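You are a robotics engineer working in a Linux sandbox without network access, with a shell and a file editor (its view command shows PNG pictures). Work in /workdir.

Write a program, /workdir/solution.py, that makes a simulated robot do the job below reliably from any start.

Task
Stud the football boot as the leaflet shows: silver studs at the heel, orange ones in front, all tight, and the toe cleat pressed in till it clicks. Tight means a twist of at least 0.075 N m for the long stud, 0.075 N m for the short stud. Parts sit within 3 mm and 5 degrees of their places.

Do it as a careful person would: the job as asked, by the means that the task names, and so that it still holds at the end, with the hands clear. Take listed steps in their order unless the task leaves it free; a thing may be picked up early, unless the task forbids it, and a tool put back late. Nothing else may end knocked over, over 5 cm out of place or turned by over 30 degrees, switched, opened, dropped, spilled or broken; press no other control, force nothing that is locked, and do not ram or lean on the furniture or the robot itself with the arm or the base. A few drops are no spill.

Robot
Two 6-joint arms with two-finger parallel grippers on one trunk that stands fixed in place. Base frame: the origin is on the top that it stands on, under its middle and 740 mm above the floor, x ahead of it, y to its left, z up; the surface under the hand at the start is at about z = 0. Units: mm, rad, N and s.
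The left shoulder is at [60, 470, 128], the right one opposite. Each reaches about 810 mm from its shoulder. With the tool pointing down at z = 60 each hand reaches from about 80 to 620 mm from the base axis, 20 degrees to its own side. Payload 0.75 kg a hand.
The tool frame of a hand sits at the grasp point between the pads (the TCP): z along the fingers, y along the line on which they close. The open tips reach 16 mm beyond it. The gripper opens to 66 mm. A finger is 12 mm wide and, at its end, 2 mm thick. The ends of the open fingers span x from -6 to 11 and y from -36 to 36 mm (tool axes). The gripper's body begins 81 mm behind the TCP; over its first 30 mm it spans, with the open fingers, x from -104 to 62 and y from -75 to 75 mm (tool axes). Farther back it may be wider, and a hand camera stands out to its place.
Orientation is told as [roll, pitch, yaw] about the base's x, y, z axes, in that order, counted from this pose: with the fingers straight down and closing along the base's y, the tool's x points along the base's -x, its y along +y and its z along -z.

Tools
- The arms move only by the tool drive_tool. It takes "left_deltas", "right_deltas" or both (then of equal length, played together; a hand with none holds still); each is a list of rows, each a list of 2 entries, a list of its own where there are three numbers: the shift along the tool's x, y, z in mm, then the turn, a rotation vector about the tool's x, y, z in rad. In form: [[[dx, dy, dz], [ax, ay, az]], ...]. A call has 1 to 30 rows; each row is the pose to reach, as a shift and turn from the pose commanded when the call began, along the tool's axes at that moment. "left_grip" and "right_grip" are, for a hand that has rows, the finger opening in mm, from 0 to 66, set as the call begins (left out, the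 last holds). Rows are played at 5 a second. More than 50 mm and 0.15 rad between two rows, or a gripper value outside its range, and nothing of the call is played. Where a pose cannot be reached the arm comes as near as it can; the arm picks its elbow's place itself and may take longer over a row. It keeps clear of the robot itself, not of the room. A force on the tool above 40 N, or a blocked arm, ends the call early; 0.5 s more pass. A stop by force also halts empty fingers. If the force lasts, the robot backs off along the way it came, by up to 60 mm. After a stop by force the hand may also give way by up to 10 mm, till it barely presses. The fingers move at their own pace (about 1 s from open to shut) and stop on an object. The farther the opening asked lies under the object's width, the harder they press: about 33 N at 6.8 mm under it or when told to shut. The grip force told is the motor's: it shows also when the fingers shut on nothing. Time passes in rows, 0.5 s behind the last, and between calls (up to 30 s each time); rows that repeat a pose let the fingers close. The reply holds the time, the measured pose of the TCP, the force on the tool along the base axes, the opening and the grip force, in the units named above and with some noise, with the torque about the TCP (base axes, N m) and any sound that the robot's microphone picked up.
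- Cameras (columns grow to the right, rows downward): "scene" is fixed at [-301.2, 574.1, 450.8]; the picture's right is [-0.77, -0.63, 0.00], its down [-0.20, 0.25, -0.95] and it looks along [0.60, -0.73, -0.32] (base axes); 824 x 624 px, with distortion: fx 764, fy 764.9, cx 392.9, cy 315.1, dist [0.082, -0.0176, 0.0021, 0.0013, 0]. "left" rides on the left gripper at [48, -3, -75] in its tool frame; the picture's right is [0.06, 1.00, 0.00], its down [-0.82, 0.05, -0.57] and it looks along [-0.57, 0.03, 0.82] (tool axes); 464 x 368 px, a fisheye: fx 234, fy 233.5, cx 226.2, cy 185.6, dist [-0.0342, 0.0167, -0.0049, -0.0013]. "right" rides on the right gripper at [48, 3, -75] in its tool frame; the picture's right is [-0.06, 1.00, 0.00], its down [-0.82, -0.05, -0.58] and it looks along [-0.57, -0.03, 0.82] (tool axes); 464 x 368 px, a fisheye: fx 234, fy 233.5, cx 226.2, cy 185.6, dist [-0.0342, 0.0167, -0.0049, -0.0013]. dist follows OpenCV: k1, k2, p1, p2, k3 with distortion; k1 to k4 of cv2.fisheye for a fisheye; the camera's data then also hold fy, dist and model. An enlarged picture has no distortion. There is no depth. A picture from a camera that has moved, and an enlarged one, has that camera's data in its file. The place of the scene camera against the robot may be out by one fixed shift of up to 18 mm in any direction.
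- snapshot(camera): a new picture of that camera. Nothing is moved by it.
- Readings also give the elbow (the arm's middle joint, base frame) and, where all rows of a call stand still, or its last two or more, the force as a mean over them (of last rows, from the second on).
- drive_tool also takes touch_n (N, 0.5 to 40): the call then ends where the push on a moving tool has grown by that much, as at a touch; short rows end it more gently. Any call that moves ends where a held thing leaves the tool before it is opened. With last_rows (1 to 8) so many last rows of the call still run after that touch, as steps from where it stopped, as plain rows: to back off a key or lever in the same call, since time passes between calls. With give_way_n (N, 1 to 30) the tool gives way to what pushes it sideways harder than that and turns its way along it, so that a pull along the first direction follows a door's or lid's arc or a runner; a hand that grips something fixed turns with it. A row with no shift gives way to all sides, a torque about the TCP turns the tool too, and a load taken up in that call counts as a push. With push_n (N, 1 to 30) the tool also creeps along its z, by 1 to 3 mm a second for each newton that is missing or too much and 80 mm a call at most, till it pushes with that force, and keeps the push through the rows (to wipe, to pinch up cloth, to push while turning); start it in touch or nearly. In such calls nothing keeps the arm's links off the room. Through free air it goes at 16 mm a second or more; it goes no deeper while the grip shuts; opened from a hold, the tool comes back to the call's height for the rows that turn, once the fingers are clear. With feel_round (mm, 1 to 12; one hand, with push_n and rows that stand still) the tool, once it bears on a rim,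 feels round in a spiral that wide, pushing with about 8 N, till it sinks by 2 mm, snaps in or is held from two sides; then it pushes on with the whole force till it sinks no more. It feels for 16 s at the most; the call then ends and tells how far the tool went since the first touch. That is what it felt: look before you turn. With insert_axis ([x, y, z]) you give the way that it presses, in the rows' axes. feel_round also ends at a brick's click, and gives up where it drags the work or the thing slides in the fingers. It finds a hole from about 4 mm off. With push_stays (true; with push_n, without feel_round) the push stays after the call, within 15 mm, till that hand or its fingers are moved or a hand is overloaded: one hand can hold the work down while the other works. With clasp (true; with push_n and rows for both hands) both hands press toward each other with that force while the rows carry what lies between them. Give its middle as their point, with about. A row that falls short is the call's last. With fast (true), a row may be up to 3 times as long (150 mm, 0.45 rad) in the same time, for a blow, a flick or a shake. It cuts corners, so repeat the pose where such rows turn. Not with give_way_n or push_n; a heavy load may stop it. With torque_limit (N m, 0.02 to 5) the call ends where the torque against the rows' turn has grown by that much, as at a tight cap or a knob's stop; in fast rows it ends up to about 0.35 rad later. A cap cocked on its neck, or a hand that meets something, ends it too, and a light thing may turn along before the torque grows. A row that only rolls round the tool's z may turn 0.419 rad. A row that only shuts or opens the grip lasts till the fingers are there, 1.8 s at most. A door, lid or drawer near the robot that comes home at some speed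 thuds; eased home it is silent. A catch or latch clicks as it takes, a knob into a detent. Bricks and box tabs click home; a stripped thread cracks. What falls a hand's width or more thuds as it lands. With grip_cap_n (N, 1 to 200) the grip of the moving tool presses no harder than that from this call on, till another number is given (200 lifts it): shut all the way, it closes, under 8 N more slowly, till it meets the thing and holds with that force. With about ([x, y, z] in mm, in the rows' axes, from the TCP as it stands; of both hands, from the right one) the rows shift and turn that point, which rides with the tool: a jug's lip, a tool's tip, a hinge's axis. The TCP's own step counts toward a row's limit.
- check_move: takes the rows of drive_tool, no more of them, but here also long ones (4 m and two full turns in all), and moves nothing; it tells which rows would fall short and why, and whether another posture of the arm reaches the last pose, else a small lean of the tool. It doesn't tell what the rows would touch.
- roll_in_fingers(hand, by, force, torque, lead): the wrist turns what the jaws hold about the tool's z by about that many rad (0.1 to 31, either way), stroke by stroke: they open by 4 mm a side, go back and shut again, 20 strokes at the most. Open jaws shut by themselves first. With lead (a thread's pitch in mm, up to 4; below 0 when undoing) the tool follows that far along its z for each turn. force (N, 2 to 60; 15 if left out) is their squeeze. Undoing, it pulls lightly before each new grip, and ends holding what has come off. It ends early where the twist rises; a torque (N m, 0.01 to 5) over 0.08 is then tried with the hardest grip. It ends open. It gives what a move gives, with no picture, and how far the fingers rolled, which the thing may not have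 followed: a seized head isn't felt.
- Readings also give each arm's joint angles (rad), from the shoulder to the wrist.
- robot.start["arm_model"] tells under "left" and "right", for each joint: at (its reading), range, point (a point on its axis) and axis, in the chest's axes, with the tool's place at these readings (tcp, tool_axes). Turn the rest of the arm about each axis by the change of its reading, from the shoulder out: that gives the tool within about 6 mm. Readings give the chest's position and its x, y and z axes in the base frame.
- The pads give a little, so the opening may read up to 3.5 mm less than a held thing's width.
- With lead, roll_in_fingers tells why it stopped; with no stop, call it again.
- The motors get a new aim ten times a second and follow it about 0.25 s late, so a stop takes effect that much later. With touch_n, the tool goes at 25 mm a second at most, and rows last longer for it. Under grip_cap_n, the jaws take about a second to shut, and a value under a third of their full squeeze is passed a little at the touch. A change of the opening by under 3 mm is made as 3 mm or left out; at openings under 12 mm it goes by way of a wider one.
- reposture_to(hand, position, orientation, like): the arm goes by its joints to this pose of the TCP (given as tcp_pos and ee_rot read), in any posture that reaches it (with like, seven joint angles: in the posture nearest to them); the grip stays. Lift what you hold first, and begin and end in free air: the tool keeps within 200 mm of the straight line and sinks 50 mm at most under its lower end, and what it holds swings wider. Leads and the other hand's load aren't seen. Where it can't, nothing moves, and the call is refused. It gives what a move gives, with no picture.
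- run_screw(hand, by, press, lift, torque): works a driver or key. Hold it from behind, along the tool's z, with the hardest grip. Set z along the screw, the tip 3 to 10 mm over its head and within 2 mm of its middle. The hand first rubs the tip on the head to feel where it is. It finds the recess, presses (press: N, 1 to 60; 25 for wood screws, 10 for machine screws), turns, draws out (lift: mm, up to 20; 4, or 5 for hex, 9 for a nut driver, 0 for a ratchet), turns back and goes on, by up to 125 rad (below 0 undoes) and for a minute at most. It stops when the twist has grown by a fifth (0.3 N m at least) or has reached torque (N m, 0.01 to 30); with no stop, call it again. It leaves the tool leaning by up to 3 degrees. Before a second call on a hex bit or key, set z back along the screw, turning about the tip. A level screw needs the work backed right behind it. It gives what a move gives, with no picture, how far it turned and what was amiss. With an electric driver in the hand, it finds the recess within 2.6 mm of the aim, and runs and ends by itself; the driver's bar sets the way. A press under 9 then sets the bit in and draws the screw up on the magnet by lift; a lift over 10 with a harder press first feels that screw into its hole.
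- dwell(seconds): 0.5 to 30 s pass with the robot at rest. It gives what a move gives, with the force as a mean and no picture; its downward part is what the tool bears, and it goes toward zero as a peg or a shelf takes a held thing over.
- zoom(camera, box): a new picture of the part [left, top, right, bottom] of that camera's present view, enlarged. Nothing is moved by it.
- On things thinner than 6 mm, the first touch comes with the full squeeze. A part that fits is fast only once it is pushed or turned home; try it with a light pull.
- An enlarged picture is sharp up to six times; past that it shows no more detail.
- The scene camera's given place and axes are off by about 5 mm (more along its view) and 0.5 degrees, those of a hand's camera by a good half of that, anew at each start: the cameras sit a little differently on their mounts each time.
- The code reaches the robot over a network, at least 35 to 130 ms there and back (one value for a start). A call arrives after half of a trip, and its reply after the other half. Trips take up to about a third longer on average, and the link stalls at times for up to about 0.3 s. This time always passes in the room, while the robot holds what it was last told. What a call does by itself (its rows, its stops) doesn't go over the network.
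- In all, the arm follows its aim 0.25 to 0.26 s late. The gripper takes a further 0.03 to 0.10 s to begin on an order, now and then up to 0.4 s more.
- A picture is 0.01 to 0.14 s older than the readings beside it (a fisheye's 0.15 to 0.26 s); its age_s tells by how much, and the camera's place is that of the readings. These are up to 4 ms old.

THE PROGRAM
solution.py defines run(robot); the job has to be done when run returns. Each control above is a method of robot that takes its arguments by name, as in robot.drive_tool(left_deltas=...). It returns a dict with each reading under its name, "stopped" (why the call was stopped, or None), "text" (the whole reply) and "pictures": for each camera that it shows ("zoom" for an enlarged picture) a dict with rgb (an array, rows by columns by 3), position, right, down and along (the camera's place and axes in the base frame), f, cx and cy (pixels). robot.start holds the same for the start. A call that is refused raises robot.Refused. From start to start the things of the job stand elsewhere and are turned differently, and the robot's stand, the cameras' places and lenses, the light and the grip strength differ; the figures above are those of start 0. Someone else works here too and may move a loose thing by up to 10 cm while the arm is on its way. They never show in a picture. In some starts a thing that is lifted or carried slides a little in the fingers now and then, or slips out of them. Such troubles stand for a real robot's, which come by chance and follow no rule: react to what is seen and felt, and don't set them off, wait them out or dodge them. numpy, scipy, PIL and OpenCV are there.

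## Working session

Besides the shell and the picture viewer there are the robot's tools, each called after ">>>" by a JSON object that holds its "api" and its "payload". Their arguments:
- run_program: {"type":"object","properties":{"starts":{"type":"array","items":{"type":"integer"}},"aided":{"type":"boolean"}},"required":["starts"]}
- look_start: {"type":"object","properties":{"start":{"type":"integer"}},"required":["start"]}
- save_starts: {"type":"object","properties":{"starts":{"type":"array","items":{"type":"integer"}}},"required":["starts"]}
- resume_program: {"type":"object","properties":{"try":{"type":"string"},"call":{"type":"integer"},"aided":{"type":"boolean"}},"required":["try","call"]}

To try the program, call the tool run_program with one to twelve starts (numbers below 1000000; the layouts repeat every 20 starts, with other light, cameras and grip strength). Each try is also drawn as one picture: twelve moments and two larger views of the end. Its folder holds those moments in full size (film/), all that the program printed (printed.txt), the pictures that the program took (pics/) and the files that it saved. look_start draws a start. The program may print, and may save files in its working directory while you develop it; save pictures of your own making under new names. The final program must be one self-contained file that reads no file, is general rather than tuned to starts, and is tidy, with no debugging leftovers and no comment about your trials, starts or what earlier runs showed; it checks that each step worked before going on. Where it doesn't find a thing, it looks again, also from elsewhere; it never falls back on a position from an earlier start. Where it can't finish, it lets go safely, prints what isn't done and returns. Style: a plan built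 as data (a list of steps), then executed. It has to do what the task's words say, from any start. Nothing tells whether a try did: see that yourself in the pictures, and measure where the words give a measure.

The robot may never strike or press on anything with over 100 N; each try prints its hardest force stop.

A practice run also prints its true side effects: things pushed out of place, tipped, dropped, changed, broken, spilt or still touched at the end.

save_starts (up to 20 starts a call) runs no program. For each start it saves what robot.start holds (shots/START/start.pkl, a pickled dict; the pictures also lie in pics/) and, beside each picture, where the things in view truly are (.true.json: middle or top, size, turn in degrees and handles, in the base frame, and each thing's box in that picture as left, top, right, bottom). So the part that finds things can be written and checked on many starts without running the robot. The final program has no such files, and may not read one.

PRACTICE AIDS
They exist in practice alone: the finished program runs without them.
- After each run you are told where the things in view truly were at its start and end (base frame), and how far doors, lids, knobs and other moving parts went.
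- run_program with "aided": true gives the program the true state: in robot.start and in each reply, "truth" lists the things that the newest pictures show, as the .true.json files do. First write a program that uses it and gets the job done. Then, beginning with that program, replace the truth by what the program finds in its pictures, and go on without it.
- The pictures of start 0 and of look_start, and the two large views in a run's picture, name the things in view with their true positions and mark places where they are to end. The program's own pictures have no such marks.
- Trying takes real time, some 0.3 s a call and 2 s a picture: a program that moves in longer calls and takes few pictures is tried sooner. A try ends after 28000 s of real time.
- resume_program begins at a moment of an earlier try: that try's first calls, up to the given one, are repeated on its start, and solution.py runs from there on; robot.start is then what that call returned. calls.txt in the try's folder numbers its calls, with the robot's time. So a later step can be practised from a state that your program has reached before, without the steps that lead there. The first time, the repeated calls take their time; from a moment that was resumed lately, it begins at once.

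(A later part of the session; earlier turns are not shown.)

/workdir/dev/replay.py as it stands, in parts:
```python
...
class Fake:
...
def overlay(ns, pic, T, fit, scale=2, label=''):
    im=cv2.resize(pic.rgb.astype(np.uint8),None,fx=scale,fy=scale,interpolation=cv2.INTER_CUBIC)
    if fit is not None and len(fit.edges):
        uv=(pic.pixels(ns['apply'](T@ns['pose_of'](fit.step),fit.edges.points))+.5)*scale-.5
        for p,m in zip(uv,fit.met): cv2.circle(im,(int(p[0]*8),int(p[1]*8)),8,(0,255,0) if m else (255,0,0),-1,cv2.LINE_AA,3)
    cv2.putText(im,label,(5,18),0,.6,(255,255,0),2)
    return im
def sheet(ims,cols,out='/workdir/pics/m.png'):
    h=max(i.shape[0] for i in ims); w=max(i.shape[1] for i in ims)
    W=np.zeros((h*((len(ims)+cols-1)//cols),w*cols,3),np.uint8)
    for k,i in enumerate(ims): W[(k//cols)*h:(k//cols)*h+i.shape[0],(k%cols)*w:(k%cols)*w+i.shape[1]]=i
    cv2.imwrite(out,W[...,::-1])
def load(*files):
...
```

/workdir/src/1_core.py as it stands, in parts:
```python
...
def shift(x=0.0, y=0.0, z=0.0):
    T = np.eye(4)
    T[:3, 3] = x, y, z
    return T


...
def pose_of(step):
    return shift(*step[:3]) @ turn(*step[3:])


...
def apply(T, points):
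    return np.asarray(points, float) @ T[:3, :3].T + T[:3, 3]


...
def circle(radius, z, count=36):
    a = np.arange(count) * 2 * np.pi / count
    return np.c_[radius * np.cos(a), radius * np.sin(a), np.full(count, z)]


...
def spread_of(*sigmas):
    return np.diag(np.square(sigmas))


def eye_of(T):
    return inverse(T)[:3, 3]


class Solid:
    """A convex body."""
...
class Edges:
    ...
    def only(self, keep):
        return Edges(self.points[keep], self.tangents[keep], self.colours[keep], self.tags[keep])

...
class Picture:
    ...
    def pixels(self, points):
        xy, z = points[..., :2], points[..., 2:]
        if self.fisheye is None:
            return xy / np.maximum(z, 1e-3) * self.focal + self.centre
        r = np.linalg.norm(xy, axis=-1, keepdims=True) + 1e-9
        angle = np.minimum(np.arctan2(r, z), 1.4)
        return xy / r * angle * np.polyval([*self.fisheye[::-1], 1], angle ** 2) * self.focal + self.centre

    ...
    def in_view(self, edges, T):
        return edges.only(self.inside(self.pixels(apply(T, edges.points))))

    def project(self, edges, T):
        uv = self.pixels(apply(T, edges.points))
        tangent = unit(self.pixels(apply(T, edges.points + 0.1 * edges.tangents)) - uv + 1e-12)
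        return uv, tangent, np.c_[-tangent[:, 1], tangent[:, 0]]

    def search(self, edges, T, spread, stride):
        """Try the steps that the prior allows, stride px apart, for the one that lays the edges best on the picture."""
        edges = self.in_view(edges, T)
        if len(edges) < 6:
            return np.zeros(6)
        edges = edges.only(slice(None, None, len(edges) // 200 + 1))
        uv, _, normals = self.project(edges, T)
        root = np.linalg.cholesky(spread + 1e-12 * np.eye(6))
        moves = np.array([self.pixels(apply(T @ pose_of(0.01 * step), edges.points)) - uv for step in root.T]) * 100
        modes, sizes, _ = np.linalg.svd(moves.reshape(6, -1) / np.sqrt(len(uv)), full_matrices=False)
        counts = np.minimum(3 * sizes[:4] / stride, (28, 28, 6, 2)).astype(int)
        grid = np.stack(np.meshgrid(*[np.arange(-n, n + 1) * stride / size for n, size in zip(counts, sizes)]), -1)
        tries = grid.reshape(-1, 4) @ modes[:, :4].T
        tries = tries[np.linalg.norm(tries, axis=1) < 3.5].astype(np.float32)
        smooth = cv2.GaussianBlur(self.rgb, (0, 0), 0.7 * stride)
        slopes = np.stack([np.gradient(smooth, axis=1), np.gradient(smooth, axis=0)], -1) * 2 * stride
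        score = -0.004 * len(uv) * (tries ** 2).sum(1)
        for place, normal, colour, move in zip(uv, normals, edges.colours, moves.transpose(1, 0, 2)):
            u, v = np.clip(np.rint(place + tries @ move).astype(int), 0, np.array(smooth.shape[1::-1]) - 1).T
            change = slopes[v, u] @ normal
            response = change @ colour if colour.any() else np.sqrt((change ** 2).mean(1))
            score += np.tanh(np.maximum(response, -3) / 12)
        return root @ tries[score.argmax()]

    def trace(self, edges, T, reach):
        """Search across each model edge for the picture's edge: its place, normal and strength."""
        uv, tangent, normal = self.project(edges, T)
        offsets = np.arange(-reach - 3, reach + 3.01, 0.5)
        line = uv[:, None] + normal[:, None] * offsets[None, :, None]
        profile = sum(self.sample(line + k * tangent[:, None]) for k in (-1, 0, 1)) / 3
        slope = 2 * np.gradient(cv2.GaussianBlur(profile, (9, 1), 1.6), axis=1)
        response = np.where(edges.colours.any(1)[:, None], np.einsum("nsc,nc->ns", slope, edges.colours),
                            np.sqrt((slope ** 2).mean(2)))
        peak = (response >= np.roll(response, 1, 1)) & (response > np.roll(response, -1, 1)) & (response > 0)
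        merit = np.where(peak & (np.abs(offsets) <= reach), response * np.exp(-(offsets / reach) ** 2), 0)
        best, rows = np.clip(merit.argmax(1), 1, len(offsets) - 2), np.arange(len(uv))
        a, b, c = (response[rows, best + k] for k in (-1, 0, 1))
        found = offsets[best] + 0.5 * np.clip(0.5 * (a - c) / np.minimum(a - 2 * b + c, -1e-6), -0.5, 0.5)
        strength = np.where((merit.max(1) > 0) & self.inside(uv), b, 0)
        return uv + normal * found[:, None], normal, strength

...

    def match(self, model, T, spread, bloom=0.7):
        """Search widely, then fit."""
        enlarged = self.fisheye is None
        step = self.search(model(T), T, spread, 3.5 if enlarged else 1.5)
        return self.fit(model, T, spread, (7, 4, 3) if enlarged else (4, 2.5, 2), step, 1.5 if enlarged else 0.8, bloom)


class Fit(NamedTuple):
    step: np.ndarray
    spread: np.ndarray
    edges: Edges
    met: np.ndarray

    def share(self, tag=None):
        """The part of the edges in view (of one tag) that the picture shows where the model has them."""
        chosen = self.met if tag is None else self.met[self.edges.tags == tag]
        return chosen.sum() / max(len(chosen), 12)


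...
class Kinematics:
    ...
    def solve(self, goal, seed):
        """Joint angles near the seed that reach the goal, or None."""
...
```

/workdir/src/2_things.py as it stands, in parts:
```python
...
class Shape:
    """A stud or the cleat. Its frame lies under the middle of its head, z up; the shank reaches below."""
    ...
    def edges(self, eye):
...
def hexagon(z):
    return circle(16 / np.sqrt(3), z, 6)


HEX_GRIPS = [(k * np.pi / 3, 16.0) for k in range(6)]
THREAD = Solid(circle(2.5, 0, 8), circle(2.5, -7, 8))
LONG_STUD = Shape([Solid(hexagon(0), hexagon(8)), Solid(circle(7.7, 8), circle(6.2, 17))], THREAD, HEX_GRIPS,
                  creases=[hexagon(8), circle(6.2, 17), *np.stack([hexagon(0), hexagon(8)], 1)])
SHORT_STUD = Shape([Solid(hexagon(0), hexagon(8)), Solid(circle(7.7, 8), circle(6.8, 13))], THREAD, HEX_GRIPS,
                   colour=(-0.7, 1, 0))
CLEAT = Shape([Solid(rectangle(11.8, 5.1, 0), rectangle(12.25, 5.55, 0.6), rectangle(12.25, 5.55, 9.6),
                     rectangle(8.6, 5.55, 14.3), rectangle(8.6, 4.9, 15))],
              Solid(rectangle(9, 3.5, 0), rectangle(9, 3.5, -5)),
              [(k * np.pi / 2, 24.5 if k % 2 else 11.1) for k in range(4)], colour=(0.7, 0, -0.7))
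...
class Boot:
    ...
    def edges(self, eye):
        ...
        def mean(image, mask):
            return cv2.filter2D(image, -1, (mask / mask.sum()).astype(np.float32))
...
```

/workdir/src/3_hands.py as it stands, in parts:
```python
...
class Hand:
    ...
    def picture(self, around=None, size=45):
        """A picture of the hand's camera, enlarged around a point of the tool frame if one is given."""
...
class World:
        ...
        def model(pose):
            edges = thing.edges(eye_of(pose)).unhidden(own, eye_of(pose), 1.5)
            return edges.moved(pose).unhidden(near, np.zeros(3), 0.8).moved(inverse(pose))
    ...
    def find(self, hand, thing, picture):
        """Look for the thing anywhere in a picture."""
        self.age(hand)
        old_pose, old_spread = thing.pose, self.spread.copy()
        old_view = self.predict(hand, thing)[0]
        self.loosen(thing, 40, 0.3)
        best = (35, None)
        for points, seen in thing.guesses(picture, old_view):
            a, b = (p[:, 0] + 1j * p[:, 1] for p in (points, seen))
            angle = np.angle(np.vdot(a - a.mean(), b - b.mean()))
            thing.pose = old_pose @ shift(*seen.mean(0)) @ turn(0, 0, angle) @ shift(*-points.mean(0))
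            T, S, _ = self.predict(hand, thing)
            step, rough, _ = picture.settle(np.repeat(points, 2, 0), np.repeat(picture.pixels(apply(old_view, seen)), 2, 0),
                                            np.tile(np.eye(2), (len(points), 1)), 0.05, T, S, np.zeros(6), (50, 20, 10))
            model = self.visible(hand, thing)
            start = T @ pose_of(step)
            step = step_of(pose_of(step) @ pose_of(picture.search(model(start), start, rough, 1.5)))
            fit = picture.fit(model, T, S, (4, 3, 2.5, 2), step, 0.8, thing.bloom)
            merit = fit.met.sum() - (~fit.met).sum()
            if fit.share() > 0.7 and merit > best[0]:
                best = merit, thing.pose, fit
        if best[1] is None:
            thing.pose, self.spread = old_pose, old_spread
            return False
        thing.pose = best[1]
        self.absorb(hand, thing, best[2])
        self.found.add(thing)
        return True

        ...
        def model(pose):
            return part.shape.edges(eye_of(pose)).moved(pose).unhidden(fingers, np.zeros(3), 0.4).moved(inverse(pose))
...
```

```bash
cd /workdir && cat dev/harness.py dev/replay.py dev/e5.py dev/e7.py dev/e8.py dev/zm.py dev/layouts.json; ls runs/014_start4 runs/014_start4/pics | head -50
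```

```text
import pickle, traceback
np.set_printoptions(precision=2, suppress=True, linewidth=200)
class Rec:
    def __init__(s, robot):
        s.robot = robot; s.start = robot.start; s.Refused = robot.Refused; s.log = [("start", {}, robot.start)]; s.extra = []
    def __getattr__(s, name):
        f = getattr(s.robot, name)
        def g(**kw):
            r = f(**kw); s.log.append((name, kw, r)); return r
        return g
    def save(s): pickle.dump((s.log, s.extra), open("log.pkl", "wb"))
def words(r):
    keep = [l for l in r["text"].split("\n") if not l.startswith(("left_", "right_", "chest", "time_s", "left joints", "right joints", "truth"))]
    return " | ".join(keep)
def show(h, tag=""):
    r = h.reply; s = h.side
    print(tag, r["time_s"], r[s+"_tcp_pos"], "F", r[s+"_wrist_force"], "T", r[s+"_wrist_torque"], "gap", r[s+"_finger_gap"], r[s+"_gripper_force"], words(r))
def run(robot):
    rec = Rec(robot)
    try: main(rec)
    except Exception: traceback.print_exc(); print(traceback.format_exc())
    rec.save()
import pickle, sys, numpy as np, cv2
class Fake:
    class Refused(Exception): pass
    def __init__(s, run):
        s.log, s.extra0 = pickle.load(open(f'/workdir/runs/{run}/log.pkl','rb')); s.start=s.log[0][2]; s.i=0; s.extra=[]
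    def __getattr__(s, name):
        def g(**kw):
            s.i+=1
            if s.i>=len(s.log): raise StopIteration
            n,k,r=s.log[s.i]
            if n!=name: raise StopIteration(f'diverged at {s.i}: {n} vs {name}')
            return r
        return g
def overlay(ns, pic, T, fit, scale=2, label=''):
    im=cv2.resize(pic.rgb.astype(np.uint8),None,fx=scale,fy=scale,interpolation=cv2.INTER_CUBIC)
    if fit is not None and len(fit.edges):
        uv=(pic.pixels(ns['apply'](T@ns['pose_of'](fit.step),fit.edges.points))+.5)*scale-.5
        for p,m in zip(uv,fit.met): cv2.circle(im,(int(p[0]*8),int(p[1]*8)),8,(0,255,0) if m else (255,0,0),-1,cv2.LINE_AA,3)
    cv2.putText(im,label,(5,18),0,.6,(255,255,0),2)
    return im
def sheet(ims,cols,out='/workdir/pics/m.png'):
    h=max(i.shape[0] for i in ims); w=max(i.shape[1] for i in ims)
    W=np.zeros((h*((len(ims)+cols-1)//cols),w*cols,3),np.uint8)
    for k,i in enumerate(ims): W[(k//cols)*h:(k//cols)*h+i.shape[0],(k%cols)*w:(k%cols)*w+i.shape[1]]=i
    cv2.imwrite(out,W[...,::-1])
def load(*files):
    ns={}
    exec(compile(''.join(open('/workdir/'+f).read() for f in files),'all','exec'),ns)
    fits={}
    f0=ns['Picture'].fit
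    def fit(self,model,T,*a,**k):
        r=f0(self,model,T,*a,**k); self.last=(T,r); return r
    ns['Picture'].fit=fit
    i0=ns['Picture'].__init__; pics=[]
    def init(self,d): i0(self,d); self.last=(None,None); pics.append(self)
    ns['Picture'].__init__=init
    return ns,pics
def tru(r, name="stud"):
    return [(t["name"], t["centre"], t["yaw"], t["tilt"], t["foot_top_z"]) for t in r.get("truth", []) if name in t["name"] and "kit" not in t["name"] and "leaf" not in t["name"]]
def main(robot):
    w = World(robot)
    for h in w.hands.values(): print(h.calibrate(), h.mount[:3,3])
    h = w.hands["right"]; h.swing(h.aim_for(shift(250, -300, 300) @ DOWN))
    h = w.hands["left"]
    h.swing(h.aim_for(shift(270, 210, 260) @ turn(0,0,-1.57) @ shift(40,0,0) @ DOWN))
    f = w.observe(h, w.kit, h.picture(), lost=True)
    h.swing(h.aim_for(shift(230, 70, 270) @ turn(0,0,-1.0) @ DOWN))
    f = w.observe(h, w.boot, h.picture(), lost=True)
    stud = lambda z: w.kit.pose @ shift(30, 215, 20 + z) @ DOWN @ shift(0, 0, -16)
    h.swing(h.aim_for(stud(200)), grip=30)
    for z in (90, 22, 2.5):
        h.move(stud(z), within=1.5)
        f = w.observe(h, w.kit, h.picture())
    print("kit", f and f.share(), step_of(inverse(stud(2.5)) @ h.pose), np.degrees(h.offset))
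    Z = lambda: h.picture(np.array([2,0,14.]), 45)
    Z()
    h.drive([h.q]*3, grip=5); show(h, "grip")
    h.move(h.pose @ shift(0,0,-40)); show(h, "lift")
    h.move(stud(200))
    sock = lambda z: w.boot.pose @ shift(*SOCKETS[0]) @ turn(0,0,-heading(w.boot.pose)-1.2) @ shift(0,0,z) @ DOWN @ shift(0,0,-16)
    for z in (60, 25, 13):
        h.move(sock(z), within=1.)
        f = w.observe(h, w.boot, h.picture())
        print(z, "boot", f and f.share(), step_of(inverse(sock(z)) @ h.pose), np.degrees(h.offset))
    Z()
    def T(tag):
        r = robot.snapshot(camera="left"); show(h, tag); print("    ", step_of(inverse(sock(0)) @ h.pose), tru(r, "long")[:1]); Z()
    T("above")
    h.move(sock(8), within=.7)
    h.move(sock(5), stride=1.5)
    h.move(sock(2), stride=1.5); T("2")
    for k in range(4):
        h.note(robot.roll_in_fingers(hand="left", by=12.56, lead=0.8, force=15, torque=0.12)); T("roll")
        if h.reply["stopped"]: break
    for z in (20, 40, 70):
        h.move(h.pose @ shift(0,0,-20), grip=40); T("up")
    print("calls", len(robot.log))
import time
def tru(r, name="stud"):
    return [(t["centre"], t["yaw"], t["tilt"]) for t in r.get("truth", []) if name in t["name"] and "kit" not in t["name"] and "leaf" not in t["name"] and t["centre"][2] > 50]
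def main(robot):
    w = World(robot)
    for h in w.hands.values(): h.calibrate()
    h = w.hands["left"]; h.swing(h.aim_for(shift(250, 300, 300) @ DOWN))
    h = w.hands["right"]; w.kit.side = "right"
    h.swing(h.aim_for(shift(240, -210, 260) @ turn(0,0,1.57) @ shift(40,0,0) @ DOWN))
    f = w.observe(h, w.kit, h.picture(), lost=True)
    h.swing(h.aim_for(shift(230, -20, 270) @ turn(0,0,1.0) @ DOWN))
    f = w.observe(h, w.boot, h.picture(), lost=True)
    stud = lambda z: w.kit.pose @ shift(45, -205, 20 + z) @ DOWN @ shift(0, 0, -16)
    h.swing(h.aim_for(stud(200)), grip=30)
    Z = lambda: h.picture(np.array([2,0,14.]), 45)
    for z in (90, 22, 2.5):
        h.move(stud(z), within=1.5)
        f = w.observe(h, w.kit, h.picture())
    print("kit", f and f.share(), step_of(inverse(stud(2.5)) @ h.pose))
    Z()
    h.drive([h.q]*3, grip=5); show(h, "grip")
    h.move(stud(200))
    sock = lambda z: w.boot.pose @ shift(*SOCKETS[5]) @ turn(0,0,-heading(w.boot.pose)+1.2) @ shift(0,0,z) @ DOWN @ shift(0,0,-16)
    def T(tag):
        r = robot.snapshot(camera="right"); show(h, tag); print("    ", h.q[5], step_of(inverse(sock(0)) @ h.pose)[:3], tru(r), tru(r,"boot"), round(time.time()-t0)); Z()
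    t0 = time.time()
    for z in (60, 25, 13):
        h.move(sock(z), within=1.)
        f = w.observe(h, w.boot, h.picture())
    T("above")
    h.move(sock(10.5), within=.6)
    h.move(sock(6.5), stride=1.5); T("6.5")
    h.drive([h.q]*2, grip=25); T("open")
    def roll(to, rate=0.41, wait=2, **options):
        n = int(abs(to - h.q[5]) / rate) + 1
        by = (to - h.q[5])
        rows = [[[0,0,0],[0,0,0]]]*wait + [[[0,0,0],[0,0,float(by*(k+1)/n)]] for k in range(n)]
        g = options.pop("grip")
        return h.note(robot.drive_tool(right_deltas=rows, right_grip=g, **options))
    phase = h.q[5]
    lo = -2.95 + (phase + 2.95) % (np.pi/3); hi = lo + np.pi/3*int((2.95-lo)/(np.pi/3))
    print(lo, hi)
    for k in range(12):
        roll(lo, grip=25)
        if k in (0, 3, 6): T("back")
        r = roll(hi, grip=0, grip_cap_n=10, torque_limit=0.08, wait=4, rate=0.41 if k < 6 else 0.25); show(h, "fwd %.2f" % h.q[5])
        if r["stopped"]: break
    T("stopped")
    for lim in (0.1, 0.12):
        h.drive([h.q]*2, grip=25)
        roll(h.q[5]-np.pi/3, grip=25)
        r = roll(h.q[5]+0.8, grip=0, grip_cap_n=200, torque_limit=lim, wait=4, rate=0.04); T("tight")
    h.drive([h.q]*2, grip=25); T("open")
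    for z in (20, 45):
        h.move(sock(z), grip=66); T("up")
    for x, y, z, yaw in ((70, 0, 60, 0), (70, 0, 60, 1.57), (70, 0, 60, 3.14), (70, 0, 60, -1.57), (-20, 0, 70, 0)):
        q = h.aim_for(w.boot.pose @ shift(x, y, z + 16) @ turn(0,0,yaw) @ DOWN)
        if q is None or abs(q[5]) > 3: continue
        h.swing(q); w.observe(h, w.boot, h.picture())
        for p in ([112, -3, 0], SOCKETS[5], SOCKETS[4]):
            try: h.picture(apply(inverse(h.pose) @ w.boot.pose, p), 45)
            except robot.Refused: pass
    print("calls", len(robot.log))
def main(robot):
    w = World(robot)
    for h in w.hands.values(): h.calibrate()
    for side, sg, parts in (("right", -1, ([-10, -260], [-65, -232.5])), ("left", 1, ([-30, 215],))):
        h = w.hands[side]; w.kit.side = side
        h.swing(h.aim_for(shift(260, sg*230, 260) @ turn(0,0,-sg*1.57) @ shift(40,0,0) @ DOWN))
        f = w.observe(h, w.kit, h.picture(), lost=True)
        for p in parts:
            P = w.kit.pose @ shift(*p, 20)
            for yaw, lean, up in ((-sg*1.57, 0, 110), (-sg*1.57, 0, 25), (-sg*1.57, -0.5, 22), (-sg*2.2, -0.5, 22), (-sg*1.0, -0.5, 22)):
                G = P @ shift(0,0,up) @ turn(0,0,yaw) @ DOWN @ turn(0,lean,0) @ shift(-5,0,-16)
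                h.swing(h.aim_for(G), grip=45)
                if h.reply["stopped"]: print("STOP"); return
                f = w.observe(h, w.kit, h.picture())
                pic = h.picture(apply(inverse(h.pose) @ P, [0,0,8]), 42)
                robot.extra.append((p, len(robot.log)-1, inverse(h.pose @ h.mount) @ w.kit.pose @ shift(*p, 20)))
        h.move(shift(0,0,150) @ h.pose)
import sys,glob; sys.path.insert(0,'/workdir/dev')
from mont import mont
fs=sorted(glob.glob(f'/workdir/runs/{sys.argv[1]}/pics/*{sys.argv[5] if len(sys.argv)>5 else "zoom"}.png'))
a,b=sys.argv[2].split(':'); fs=fs[int(a) if a else None:int(b) if b else None]
mont(fs,int(sys.argv[3]),int(sys.argv[4]))
{"0": [[220.0, 5.0, 85.0], -65.0, [225.0, 25.0, 10.0], 0.0], "1": [[305.0, -25.0, 85.0], -90.0, [325.0, -25.0, 10.0], 0.0], "2": [[259.0, 72.0, 85.0], -95.0, [274.0, 27.0, 10.0], 1.0], "3": [[212.0, -1.0, 85.0], -112.0, [225.0, -25.0, 10.0], 0.0], "4": [[223.0, 3.0, 85.0], -77.0, [225.0, -25.0, 10.0], 0.0], "5": [[194.0, 45.0, 85.0], 85.0, [221.0, 11.0, 10.0], 2.0], "6": [[258.0, -71.0, 85.0], 14.0, [275.0, -25.0, 10.0], 0.0], "7": [[307.0, -52.0, 85.0], 18.0, [325.0, 25.0, 10.0], 0.0], "8": [[302.0, 0.0, 85.0], -13.0, [325.0, -25.0, 10.0], 0.0], "9": [[258.0, -26.0, 85.0], -7.0, [275.0, 75.0, 10.0], 0.0], "10": [[268.0, -46.0, 85.0], 52.0, [0, 0, 0], 0], "11": [[224.0, -97.0, 83.0], -179.0, [274.0, -24.0, 10.0], 1.0], "12": [[302.0, 94.0, 85.0], -141.0, [325.0, 75.0, 10.0], 0.0], "13": [[277.0, 84.0, 85.0], 9.0, [275.0, -25.0, 10.0], 0.0], "14": [[258.0, 37.0, 85.0], -5.0, [275.0, -25.0, 10.0], 0.0], "15": [[222.0, 35.0, 85.0], -13.0, [225.0, -25.0, 10.0], 0.0], "16": [[219.0, 7.0, 85.0], 46.0, [225.0, -25.0, 10.0], 0.0], "17": [[249.0, -11.0, 83.0], -171.0, [275.0, -25.0, 10.0], 0.0], "18":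 [[233.0, -57.0, 83.0], 162.0, [275.0, -25.0, 10.0], 0.0], "19": [[240.0, 109.0, 85.0], -57.0, [274.0, 71.0, 10.0], 2.0]}runs/014_start4:
calls.txt
film
film.png
log.pkl
pics
printed.txt
solution.py

runs/014_start4/pics:
000_left.json
000_left.png
000_right.json
000_right.png
000_scene.json
000_scene.png
001_left.json
001_left.png
002_zoom.json
002_zoom.png
003_zoom.json
003_zoom.png
004_right.json
004_right.png
005_zoom.json
005_zoom.png
006_zoom.json
006_zoom.png
008_right.json
008_right.png
011_right.json
011_right.png
012_zoom.json
012_zoom.png
014_right.json
014_right.png
015_zoom.json
015_zoom.png
018_right.json
018_right.png
019_zoom.json
019_zoom.png
021_right.json
021_right.png
022_zoom.json
022_zoom.png
025_right.json
025_right.png
026_zoom.json
026_zoom.png
```

View /workdir/start0/pics/000_scene.png

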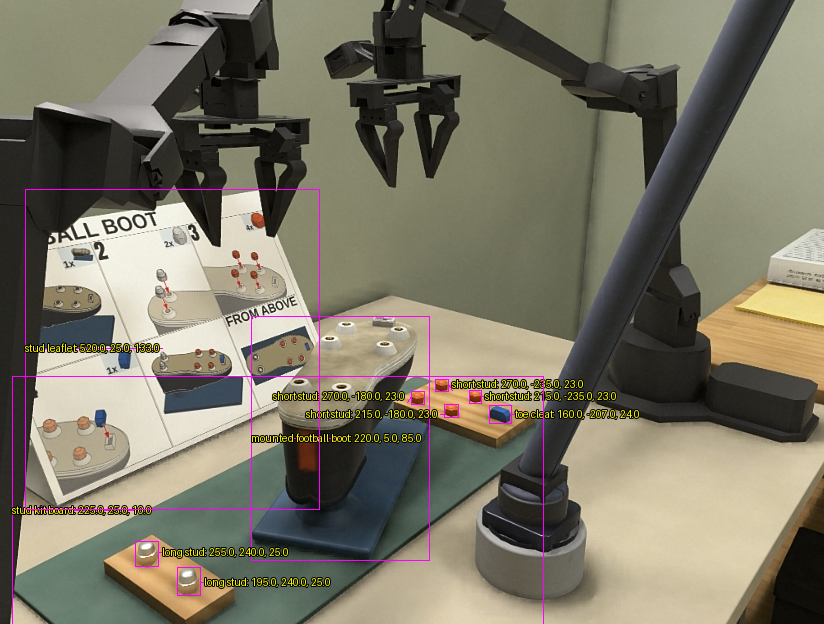

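```bash
cd /workdir && cat dev/a13.py dev/a14.py; cat dev/mont.py; python dev/zm.py 014_start4 4: 5 300; cat runs/014_start4/printed.txt | head -20
```

```text
import sys; sys.path.insert(0,'/workdir/dev')
from replay import *
import io,contextlib
ns,pics=load('dev/core.py','dev/core2.py','dev/harness.py','dev/e8.py'); globals().update({k:v for k,v in ns.items() if k not in('run','load')})
F=Fake('014_start4'); o0=World.observe; ims=[]
def obs(s,hand,thing,pic,**k):
    f=o0(s,hand,thing,pic,**k); print(f and round(f.share(),2),step_of(s.kit.pose),file=sys.stderr)
    ims.append(overlay(ns,pic,*pic.last,scale=1.3)); return f
World.observe=obs
with contextlib.redirect_stdout(io.StringIO()):
    try: ns['main'](F)
    except StopIteration as e: print(e)
sheet(ims[:3],3)
import sys; sys.path.insert(0,'/workdir/dev')
from replay import *
from scipy.optimize import least_squares
ns,_=load('dev/core.py','dev/core2.py'); globals().update(ns)
np.set_printoptions(precision=2,suppress=True,linewidth=200)
F=Fake('014_start4'); X=F.extra0
views=[(p,Picture(F.log[i][2]['pictures']['zoom']),T) for p,i,T in X]
def hexa(af,z): return circle(af/np.sqrt(3),z,6)
def stud(P): return [np.vstack([hexa(16,0),hexa(16,P[0])]),np.vstack([circle(P[1],P[0],48),circle(P[2],P[3],48)])]
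def cleat(P): return [np.vstack([rectangle(P[0],P[1],.6),rectangle(P[0]-.5,P[1]-.5,0),rectangle(P[0],P[1],P[2]),rectangle(P[3],P[1],P[4]-.7),rectangle(P[3],P[1]-.7,P[4])])]
def sil(solids,eye,sp=.5):
    E=Edges()
    for i,s in enumerate(solids): E+=Edges.outline(s,eye,spacing=sp).unhidden(solids[:i]+solids[i+1:],eye,-.0005)
    return E
def sd(solids,T,pic,uv):
    out=[]
    for s in solids:
        h=ConvexHull(pic.pixels(apply(T,s))).equations; out.append((uv@h[:,:2].T+h[:,2]).max(1))
    return np.min(out,0)
ims=[]
def ba(vs,shape,P,wide):
    P=np.array(P,float); n=len(P); Ts=[T for _,T in vs]; D=np.zeros((len(vs),6))
    for reach in (14,8,5,3,3):
        data=[]
        for (pic,T),d in zip(vs,D):
            Tn=T@pose_of(d); f,_,s=pic.trace(sil(shape(P),eye_of(Tn)),Tn,reach); data.append(f[s>3])
        def res(x):
            d=x[n:].reshape(-1,6)
            return np.concatenate([sd(shape(x[:n]),T@pose_of(e),pic,f) for (pic,T),e,f in zip(vs,d,data)]+[(d/[wide,wide,1,.01,.01,.02]).ravel(),(x[:n]-P)*.1])
        s=least_squares(res,np.r_[P,D.ravel()],loss='cauchy',f_scale=reach/4,max_nfev=12,x_scale='jac'); P=s.x[:n]; D=s.x[n:].reshape(-1,6)
    print(P,np.median(np.abs(s.fun))); print(D[:,:3].T)
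    for (pic,T),d in zip(vs,D):
        E=sil(shape(P),eye_of(T@pose_of(d))); ims.append(overlay(ns,pic,T,Fit(d,None,E,np.ones(len(E),bool)),.8))
ba([(pic,T) for p,pic,T in views[10:]],stud,[8,7.7,6.2,17],1)
ba([(pic,T) for p,pic,T in views[5:10]],cleat,[12.5,6,10,9,14],1)
vs=[(views[0][1],views[0][2])]
for k,dy in ((1,0),(2,0),(2,55),(3,0),(4,55)): vs.append((views[k][1],views[k][2]@shift(0,dy,0)))
ba(vs[1:],stud,[8,7.7,6.8,13],2)
sheet(ims,5)
import sys,glob
from PIL import Image, ImageDraw
def mont(fs,cols,w,out='/workdir/pics/m.png'):
    ims=[Image.open(f).convert('RGB') for f in fs]
    ims=[i.resize((w,int(i.height*w/i.width)),Image.LANCZOS) for i in ims]
    h=max(i.height for i in ims)
    W=Image.new('RGB',(w*cols,h*((len(ims)+cols-1)//cols)))
    for k,(i,f) in enumerate(zip(ims,fs)):
        ImageDraw.Draw(i).text((3,3),f.split('/')[-1],fill=(255,255,0)); W.paste(i,((k%cols)*w,(k//cols)*h))
    W.save(out)
if __name__=='__main__':
    run=sys.argv[1]; cols=int(sys.argv[2]); w=int(sys.argv[3])
    fs=[]
    for a in sys.argv[4:]:
        fs+=sorted(glob.glob(f'/workdir/runs/{run}/pics/{int(a):03d}_*.png')) if a.isdigit() else sorted(glob.glob(f'/workdir/runs/{run}/pics/{a}.png'))
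    mont(fs,cols,w)
```

View /workdir/pics/m.png

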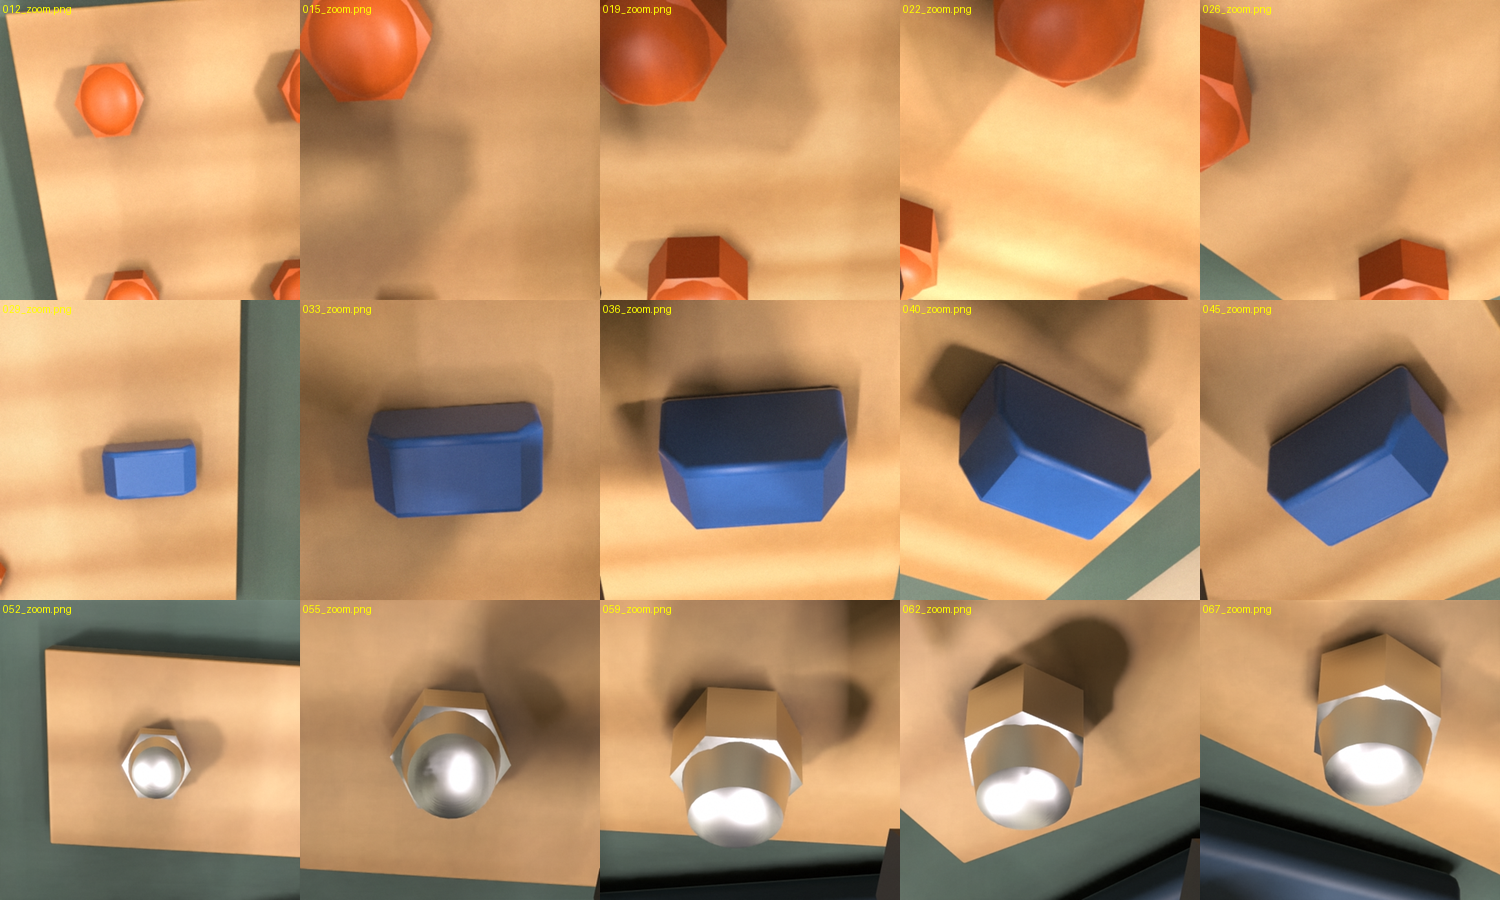

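```bash
cd /workdir && cat > dev/b1.py <<'EOF'
import sys; sys.path.insert(0,'/workdir/dev')
from replay import *
import time
ns,_=load('src/1_core.py','src/2_things.py','src/3_hands.py'); globals().update(ns)
np.set_printoptions(precision=2,suppress=True,linewidth=200)
F=Fake('014_start4'); X=F.extra0
views=[(p,Picture(F.log[i][2]['pictures']['zoom']),T) for p,i,T in X]
ims=[]
def go(shape,pic,T,sp):
    t=time.time()
    fit=pic.match(lambda pose: shape.edges(eye_of(pose)),T,sp)
    print(fit.step, round(fit.share(),2), round(fit.share(0),2), round(fit.share(1),2), round(time.time()-t,2))
    ims.append(overlay(ns,pic,T,fit,.65))
sp=spread_of(1.5,1.5,1,.01,.01,.05)
for p,pic,T in views[10:]: go(LONG_STUD,pic,T,sp)
for p,pic,T in views[5:10]: go(CLEAT,pic,T,sp)
sp=spread_of(15,15,1,.01,.01,.1)
for k,dy in ((0,0),(1,0),(2,0),(2,55),(4,55)): go(SHORT_STUD,views[k][1],views[k][2]@shift(0,dy,0),sp)
sheet(ims,5)
print(views[0][1].rgb.shape)
EOF
python dev/b1.py
```

```text
[ 0.52 -0.63  0.36 -0.03  0.    0.  ] 0.74 0.72 0.76 0.05
[ 0.25 -0.27  0.27 -0.04  0.01 -0.04] 0.58 0.72 0.48 0.09
[-0.06 -4.47  1.67 -0.    0.02 -0.04] 0.55 0.56 0.54 0.13
[ 0.24  0.07  0.65  0.02 -0.01  0.01] 0.56 0.67 0.47 0.1
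[ 2.    0.85  0.34 -0.02 -0.01 -0.  ] 0.68 0.67 0.69 0.13
[-0.28 -0.26  1.1  -0.02 -0.    0.  ] 0.94 0.94 0.0 0.03
[-0.43 -0.41  1.03 -0.01  0.    0.01] 0.77 0.77 0.0 0.08
[-0.2   0.96 -0.55  0.02 -0.01 -0.01] 0.6 0.6 0.0 0.13
[-0.82  0.57 -0.43  0.02  0.   -0.  ] 0.92 0.92 0.0 0.13
[-0.15  0.62 -0.46  0.02 -0.    0.  ] 0.96 0.96 0.0 0.12
[-0.39  0.47 -0.08  0.   -0.    0.  ] 1.0 1.0 0.0 0.07
[0. 0. 0. 0. 0. 0.] 0.0 0.0 0.0 0.0
[0. 0. 0. 0. 0. 0.] 0.0 0.0 0.0 0.0
[0. 0. 0. 0. 0. 0.] 0.0 0.0 0.0 0.0
[0. 0. 0. 0. 0. 0.] 0.0 0.0 0.0 0.0
(464, 464, 3)
```

View /workdir/pics/m.png

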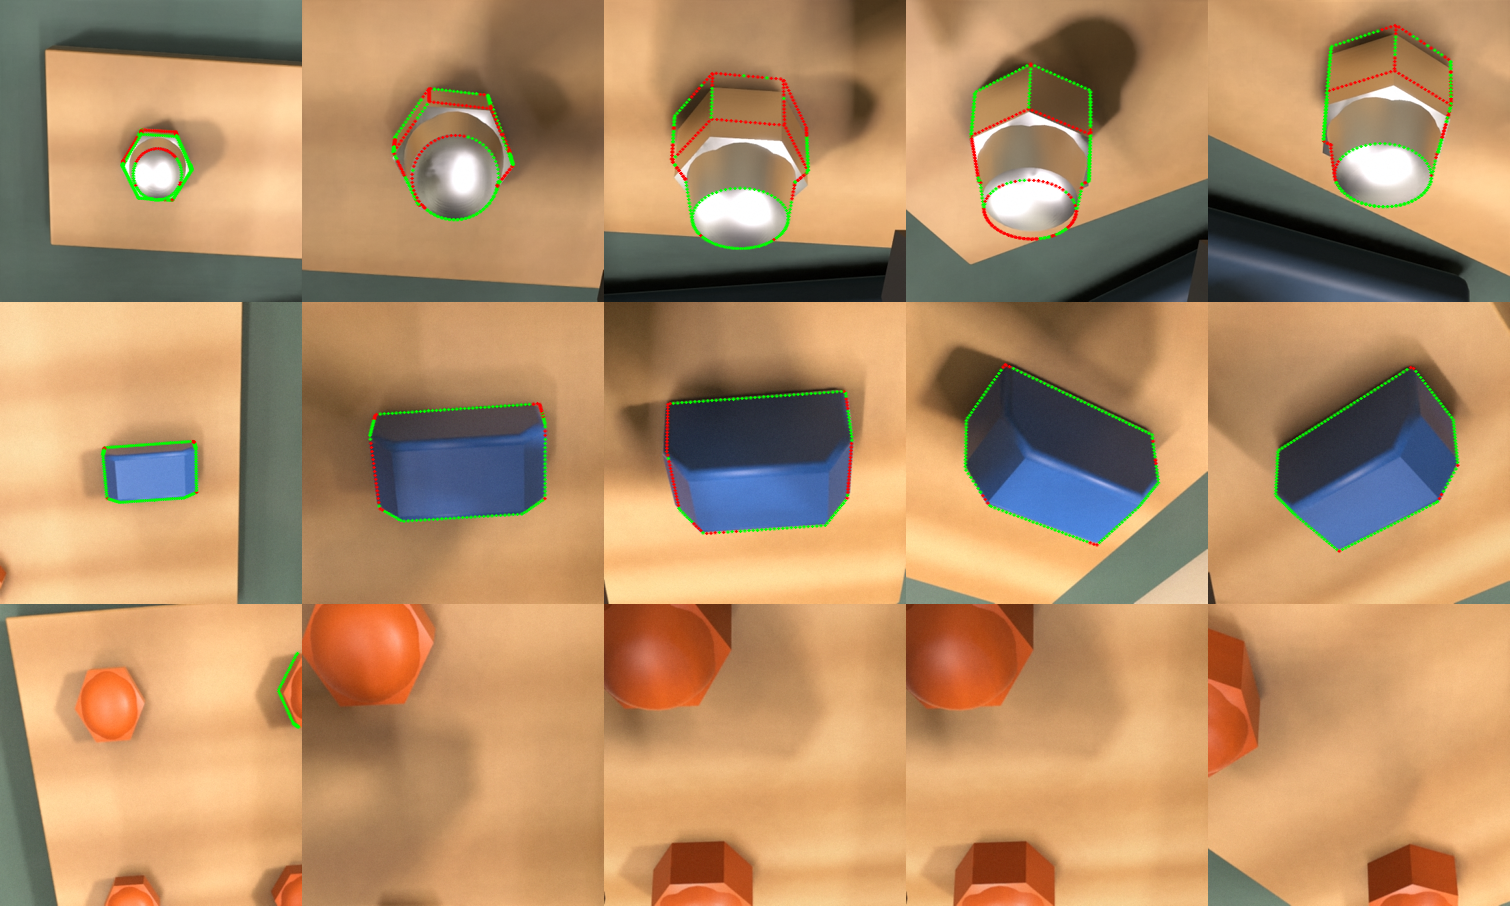

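```bash
cd /workdir && cat > dev/b2.py <<'EOF'
import sys; sys.path.insert(0,'/workdir/dev')
from replay import *
import time, itertools
ns,_=load('src/1_core.py','src/2_things.py','src/3_hands.py'); globals().update(ns)
np.set_printoptions(precision=2,suppress=True,linewidth=200)
F=Fake('014_start4'); X=F.extra0
views=[(p,Picture(F.log[i][2]['pictures']['zoom']),T) for p,i,T in X]
def mk(h,top,r,r0=8.0,af=16):
    hx=lambda z: circle(af/np.sqrt(3),z,6)
    return Shape([Solid(hx(0), hx(h)), Solid(circle(r0, h), circle(r, top))], THREAD, HEX_GRIPS, creases=[hx(h), circle(r, top), *np.stack([hx(0), hx(h)], 1)])
sp=spread_of(1.5,1.5,1,.01,.01,.05)
res=[]
for h,top,r in itertools.product((8.5,9,9.5,10),(15,15.5,16,16.5,17),(6.0,6.2,6.4)):
    s=mk(h,top,r); sh=[pic.match(lambda pose: s.edges(eye_of(pose)),T,sp).share() for p,pic,T in views[10:]]
    res.append((np.mean(sh),h,top,r,np.round(sh,2)))
res.sort(key=lambda r:-r[0])
for r in res[:8]: print(r)
s=mk(*res[0][1:4]); ims=[]
for p,pic,T in views[10:]:
    fit=pic.match(lambda pose: s.edges(eye_of(pose)),T,sp); print(fit.step); ims.append(overlay(ns,pic,T,fit,1))
sheet(ims[1:],4)
EOF
python dev/b2.py
```

```text
(np.float64(0.7755456599707211), 8.5, 15, 6.4, array([0.82, 0.89, 0.31, 0.96, 0.9 ]))
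(np.float64(0.7646178525089592), 9, 15.5, 6.4, array([0.83, 0.88, 0.31, 0.9 , 0.91]))
(np.float64(0.7609729347089297), 9, 16, 6.4, array([0.83, 0.88, 0.31, 0.95, 0.83]))
(np.float64(0.7523466941868582), 10, 17, 6.4, array([0.83, 0.87, 0.43, 0.83, 0.8 ]))
(np.float64(0.7452664790330628), 8.5, 15.5, 6.4, array([0.83, 0.88, 0.28, 0.93, 0.81]))
(np.float64(0.7438610884841333), 10, 16.5, 6.4, array([0.83, 0.87, 0.31, 0.85, 0.86]))
(np.float64(0.7332366030326236), 9.5, 16.5, 6.4, array([0.82, 0.88, 0.3 , 0.84, 0.83]))
(np.float64(0.730220552497322), 8.5, 15.5, 6.2, array([0.8 , 0.78, 0.31, 0.89, 0.87]))
[ 0.48 -0.27  0.64 -0.    0.01 -0.  ]
[ 0.24  0.1   1.36  0.    0.   -0.  ]
[ 0.02 -5.16  0.33  0.    0.   -0.01]
[ 0.52  0.56  1.51  0.01 -0.    0.  ]
[ 1.89  0.97  1.94  0.    0.01 -0.  ]
```

View /workdir/pics/m.png

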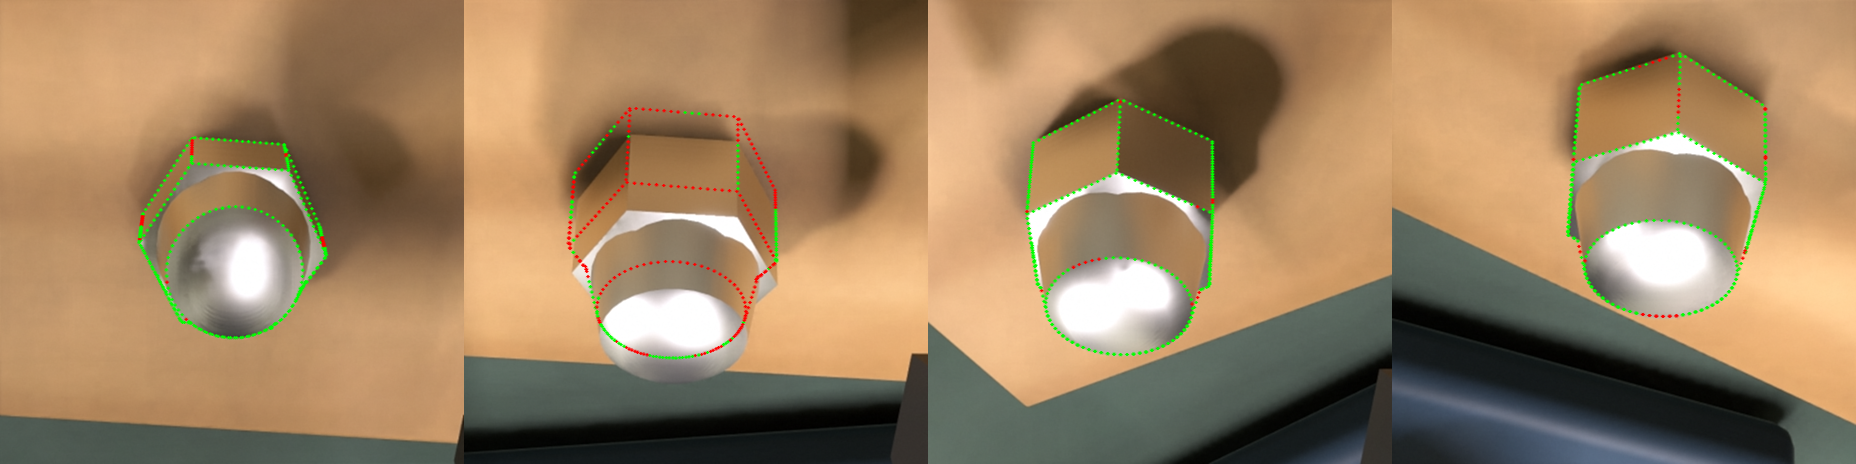

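```bash
cd /workdir && python - <<'EOF'
import re
p='src/1_core.py'; s=open(p).read()
old=s[s.index("    def search(self"):s.index("    def trace(self")]
new='''    def search(self, edges, T, spread, stride):
        """Try the steps that the prior allows, stride px apart, for the few that lay the edges best on the picture."""
        edges = self.in_view(edges, T)
        if len(edges) < 6:
            return [np.zeros(6)]
        edges = edges.only(slice(None, None, len(edges) // 200 + 1))
        uv, _, normals = self.project(edges, T)
        root = np.linalg.cholesky(spread + 1e-12 * np.eye(6))
        moves = np.array([self.pixels(apply(T @ pose_of(0.01 * step), edges.points)) - uv for step in root.T]) * 100
        modes, sizes, _ = np.linalg.svd(moves.reshape(6, -1) / np.sqrt(len(uv)), full_matrices=False)
        counts = np.minimum(3 * sizes[:4] / stride, (28, 28, 6, 2)).astype(int)
        cells = np.stack(np.meshgrid(*[np.arange(-n, n + 1) for n in counts]), -1).reshape(-1, 4)
        tries = (cells * stride / sizes[:4] @ modes[:, :4].T).astype(np.float32)
        cells, tries = (a[np.linalg.norm(tries, axis=1) < 3.5] for a in (cells, tries))
        sharp = cv2.GaussianBlur(self.rgb, (0, 0), 0.7 * stride) - cv2.GaussianBlur(self.rgb, (0, 0), 2 * stride)
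        slopes = np.stack([np.gradient(sharp, axis=1), np.gradient(sharp, axis=0)], -1) * 3 * stride
        score = -0.004 * len(uv) * (tries ** 2).sum(1)
        for place, normal, colour, move in zip(uv, normals, edges.colours, moves.transpose(1, 0, 2)):
            u, v = np.clip(np.rint(place + tries @ move).astype(int), 0, np.array(sharp.shape[1::-1]) - 1).T
            change = slopes[v, u] @ normal
            response = change @ colour if colour.any() else np.sqrt((change ** 2).mean(1))
            score += np.tanh(np.maximum(response, -3) / 15)
        steps = []
        while len(steps) < 3 and np.isfinite(score).any():
            steps.append(root @ tries[score.argmax()])
            score[np.linalg.norm(cells - cells[score.argmax()], axis=1) < 2.5] = -np.inf
        return steps

'''
s=s.replace(old,new)
old=s[s.index("    def match(self"):s.index("class Fit(")]
new='''    def match(self, model, T, spread, bloom=0.7):
        """Search widely, fit each find and keep the best."""
        stride, reaches, noise = (3.5, (7, 4, 3), 1.5) if self.fisheye is None else (1.5, (4, 2.5, 2), 0.8)
        fits = [self.fit(model, T, spread, reaches, step, noise, bloom)
                for step in self.search(model(T), T, spread, stride)]
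        return max(fits, key=lambda fit: fit.share() - 0.004 * fit.step @ np.linalg.solve(spread, fit.step))


'''
s=s.replace(old,new)
open(p,'w').write(s)
p='src/2_things.py'; s=open(p).read()
old=s[s.index("LONG_STUD = "):s.index("CLEAT = ")]
new='''COLLAR = Solid(hexagon(0), hexagon(9))
LONG_STUD = Shape([COLLAR, Solid(circle(7.9, 9), circle(6.4, 16))], THREAD, HEX_GRIPS,
                  creases=[hexagon(9), circle(6.4, 16), *np.stack([hexagon(0), hexagon(9)], 1)])
SHORT_STUD = Shape([COLLAR, Solid(circle(7.9, 9), circle(6.4, 12))], THREAD, HEX_GRIPS, colour=(-0.7, 1, 0))
'''
s=s.replace(old,new); open(p,'w').write(s)
p='src/3_hands.py'; s=open(p).read()
s=s.replace("picture.search(model(start), start, rough, 1.5)))","picture.search(model(start), start, rough, 1.5)[0]))")
open(p,'w').write(s)
EOF
python dev/b1.py; grep -A25 '"short stud"' shots/0/pics/000_scene.true.json | head -40; ls shots/0/pics
```

```text
[ 0.47 -0.36 -0.01 -0.01  0.01 -0.  ] 0.83 0.84 0.82 0.11
[ 0.27 -0.17  0.43 -0.01 -0.   -0.  ] 0.88 0.9 0.86 0.15
[ 0.   -4.97  0.3  -0.    0.01 -0.03] 0.31 0.36 0.27 0.21
[-0.19 -0.5  -0.1  -0.01  0.01  0.  ] 0.96 0.98 0.95 0.15
[ 2.66 -0.31  0.23 -0.02 -0.   -0.01] 0.94 0.94 0.93 0.19
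[-0.28 -0.26  1.1  -0.02 -0.    0.  ] 0.94 0.94 0.0 0.06
[-0.45 -0.4   1.   -0.01  0.    0.01] 0.78 0.78 0.0 0.12
[-0.22 -0.78  0.57  0.   -0.   -0.  ] 0.75 0.75 0.0 0.18
[-0.82  0.57 -0.43  0.02  0.   -0.  ] 0.92 0.92 0.0 0.17
[-0.15  0.62 -0.46  0.02 -0.    0.  ] 0.96 0.96 0.0 0.15
[-0.4   0.48 -0.09  0.   -0.    0.  ] 1.0 1.0 0.0 0.12
[0. 0. 0. 0. 0. 0.] 0.0 0.0 0.0 0.0
[0. 0. 0. 0. 0. 0.] 0.0 0.0 0.0 0.0
[0. 0. 0. 0. 0. 0.] 0.0 0.0 0.0 0.0
[0. 0. 0. 0. 0. 0.] 0.0 0.0 0.0 0.0
(464, 464, 3)
{"time_s": 0.0, "things": [{"name": "mounted football boot", "centre": [220.0, 5.0, 85.0], "size": [275.0, 120.0, 157.0], "yaw": -65.0, "tilt": 0, "foot_top_z": [6.0, 163.0], "box": [251, 316, 429, 560]}, {"name": "long stud", "centre": [255.0, 240.0, 25.0], "size": [16.0, 18.0, 24.0], "yaw": -90.0, "tilt": 0, "foot_top_z": [13.0, 37.0], "box": [135, 541, 158, 566]}, {"name": "long stud", "centre": [195.0, 240.0, 25.0], "size": [16.0, 18.0, 24.0], "yaw": -90.0, "tilt": 0, "foot_top_z": [13.0, 37.0], "box": [177, 567, 200, 595]}, {"name": "short stud", "centre": [270.0, -180.0, 23.0], "size": [16.0, 18.0, 20.0], "yaw": -90.0, "tilt": 0, "foot_top_z": [13.0, 33.0], "box": [411, 391, 424, 404]}, {"name": "short stud", "centre": [215.0, -180.0, 23.0], "size": [16.0, 18.0, 20.0], "yaw": -90.0, "tilt": 0, "foot_top_z": [13.0, 33.0], "box": [444, 404, 458, 417]}, {"name": "short stud", "centre": [270.0, -235.0, 23.0], "size": [16.0, 18.0, 20.0], "yaw": -90.0, "tilt": 0, "foot_top_z": [13.0, 33.0], "box": [435, 379, 448, 391]}, {"name": "short stud", "centre": [215.0, -235.0, 23.0], "size": [16.0, 18.0, 20.0], "yaw": -90.0, "tilt": 0, "foot_top_z": [13.0, 33.0], "box": [469, 390, 481, 403]}, {"name": "toe cleat", "centre": [160.0, -207.0, 24.0], "size": [12.0, 25.0, 20.0], "yaw": -90.0, "tilt":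 0, "foot_top_z": [15.0, 34.0], "box": [489, 405, 511, 423]}, {"name": "stud kit board", "centre": [225.0, 25.0, 10.0], "size": [600.0, 240.0, 20.0], "yaw": -90.0, "tilt": 0, "foot_top_z": [0.0, 20.0], "box": [12, 376, 543, 646]}, {"name": "stud leaflet", "centre": [520.0, 25.0, 133.0], "size": [420.0, 193.0, 265.0], "yaw": -90.0, "tilt": 0, "foot_top_z": [0.0, 265.0], "box": [25, 189, 319, 509]}]}
000_left.json
000_left.png
000_left.true.json
000_right.json
000_right.png
000_right.true.json
000_scene.json
000_scene.png
000_scene.true.json
```

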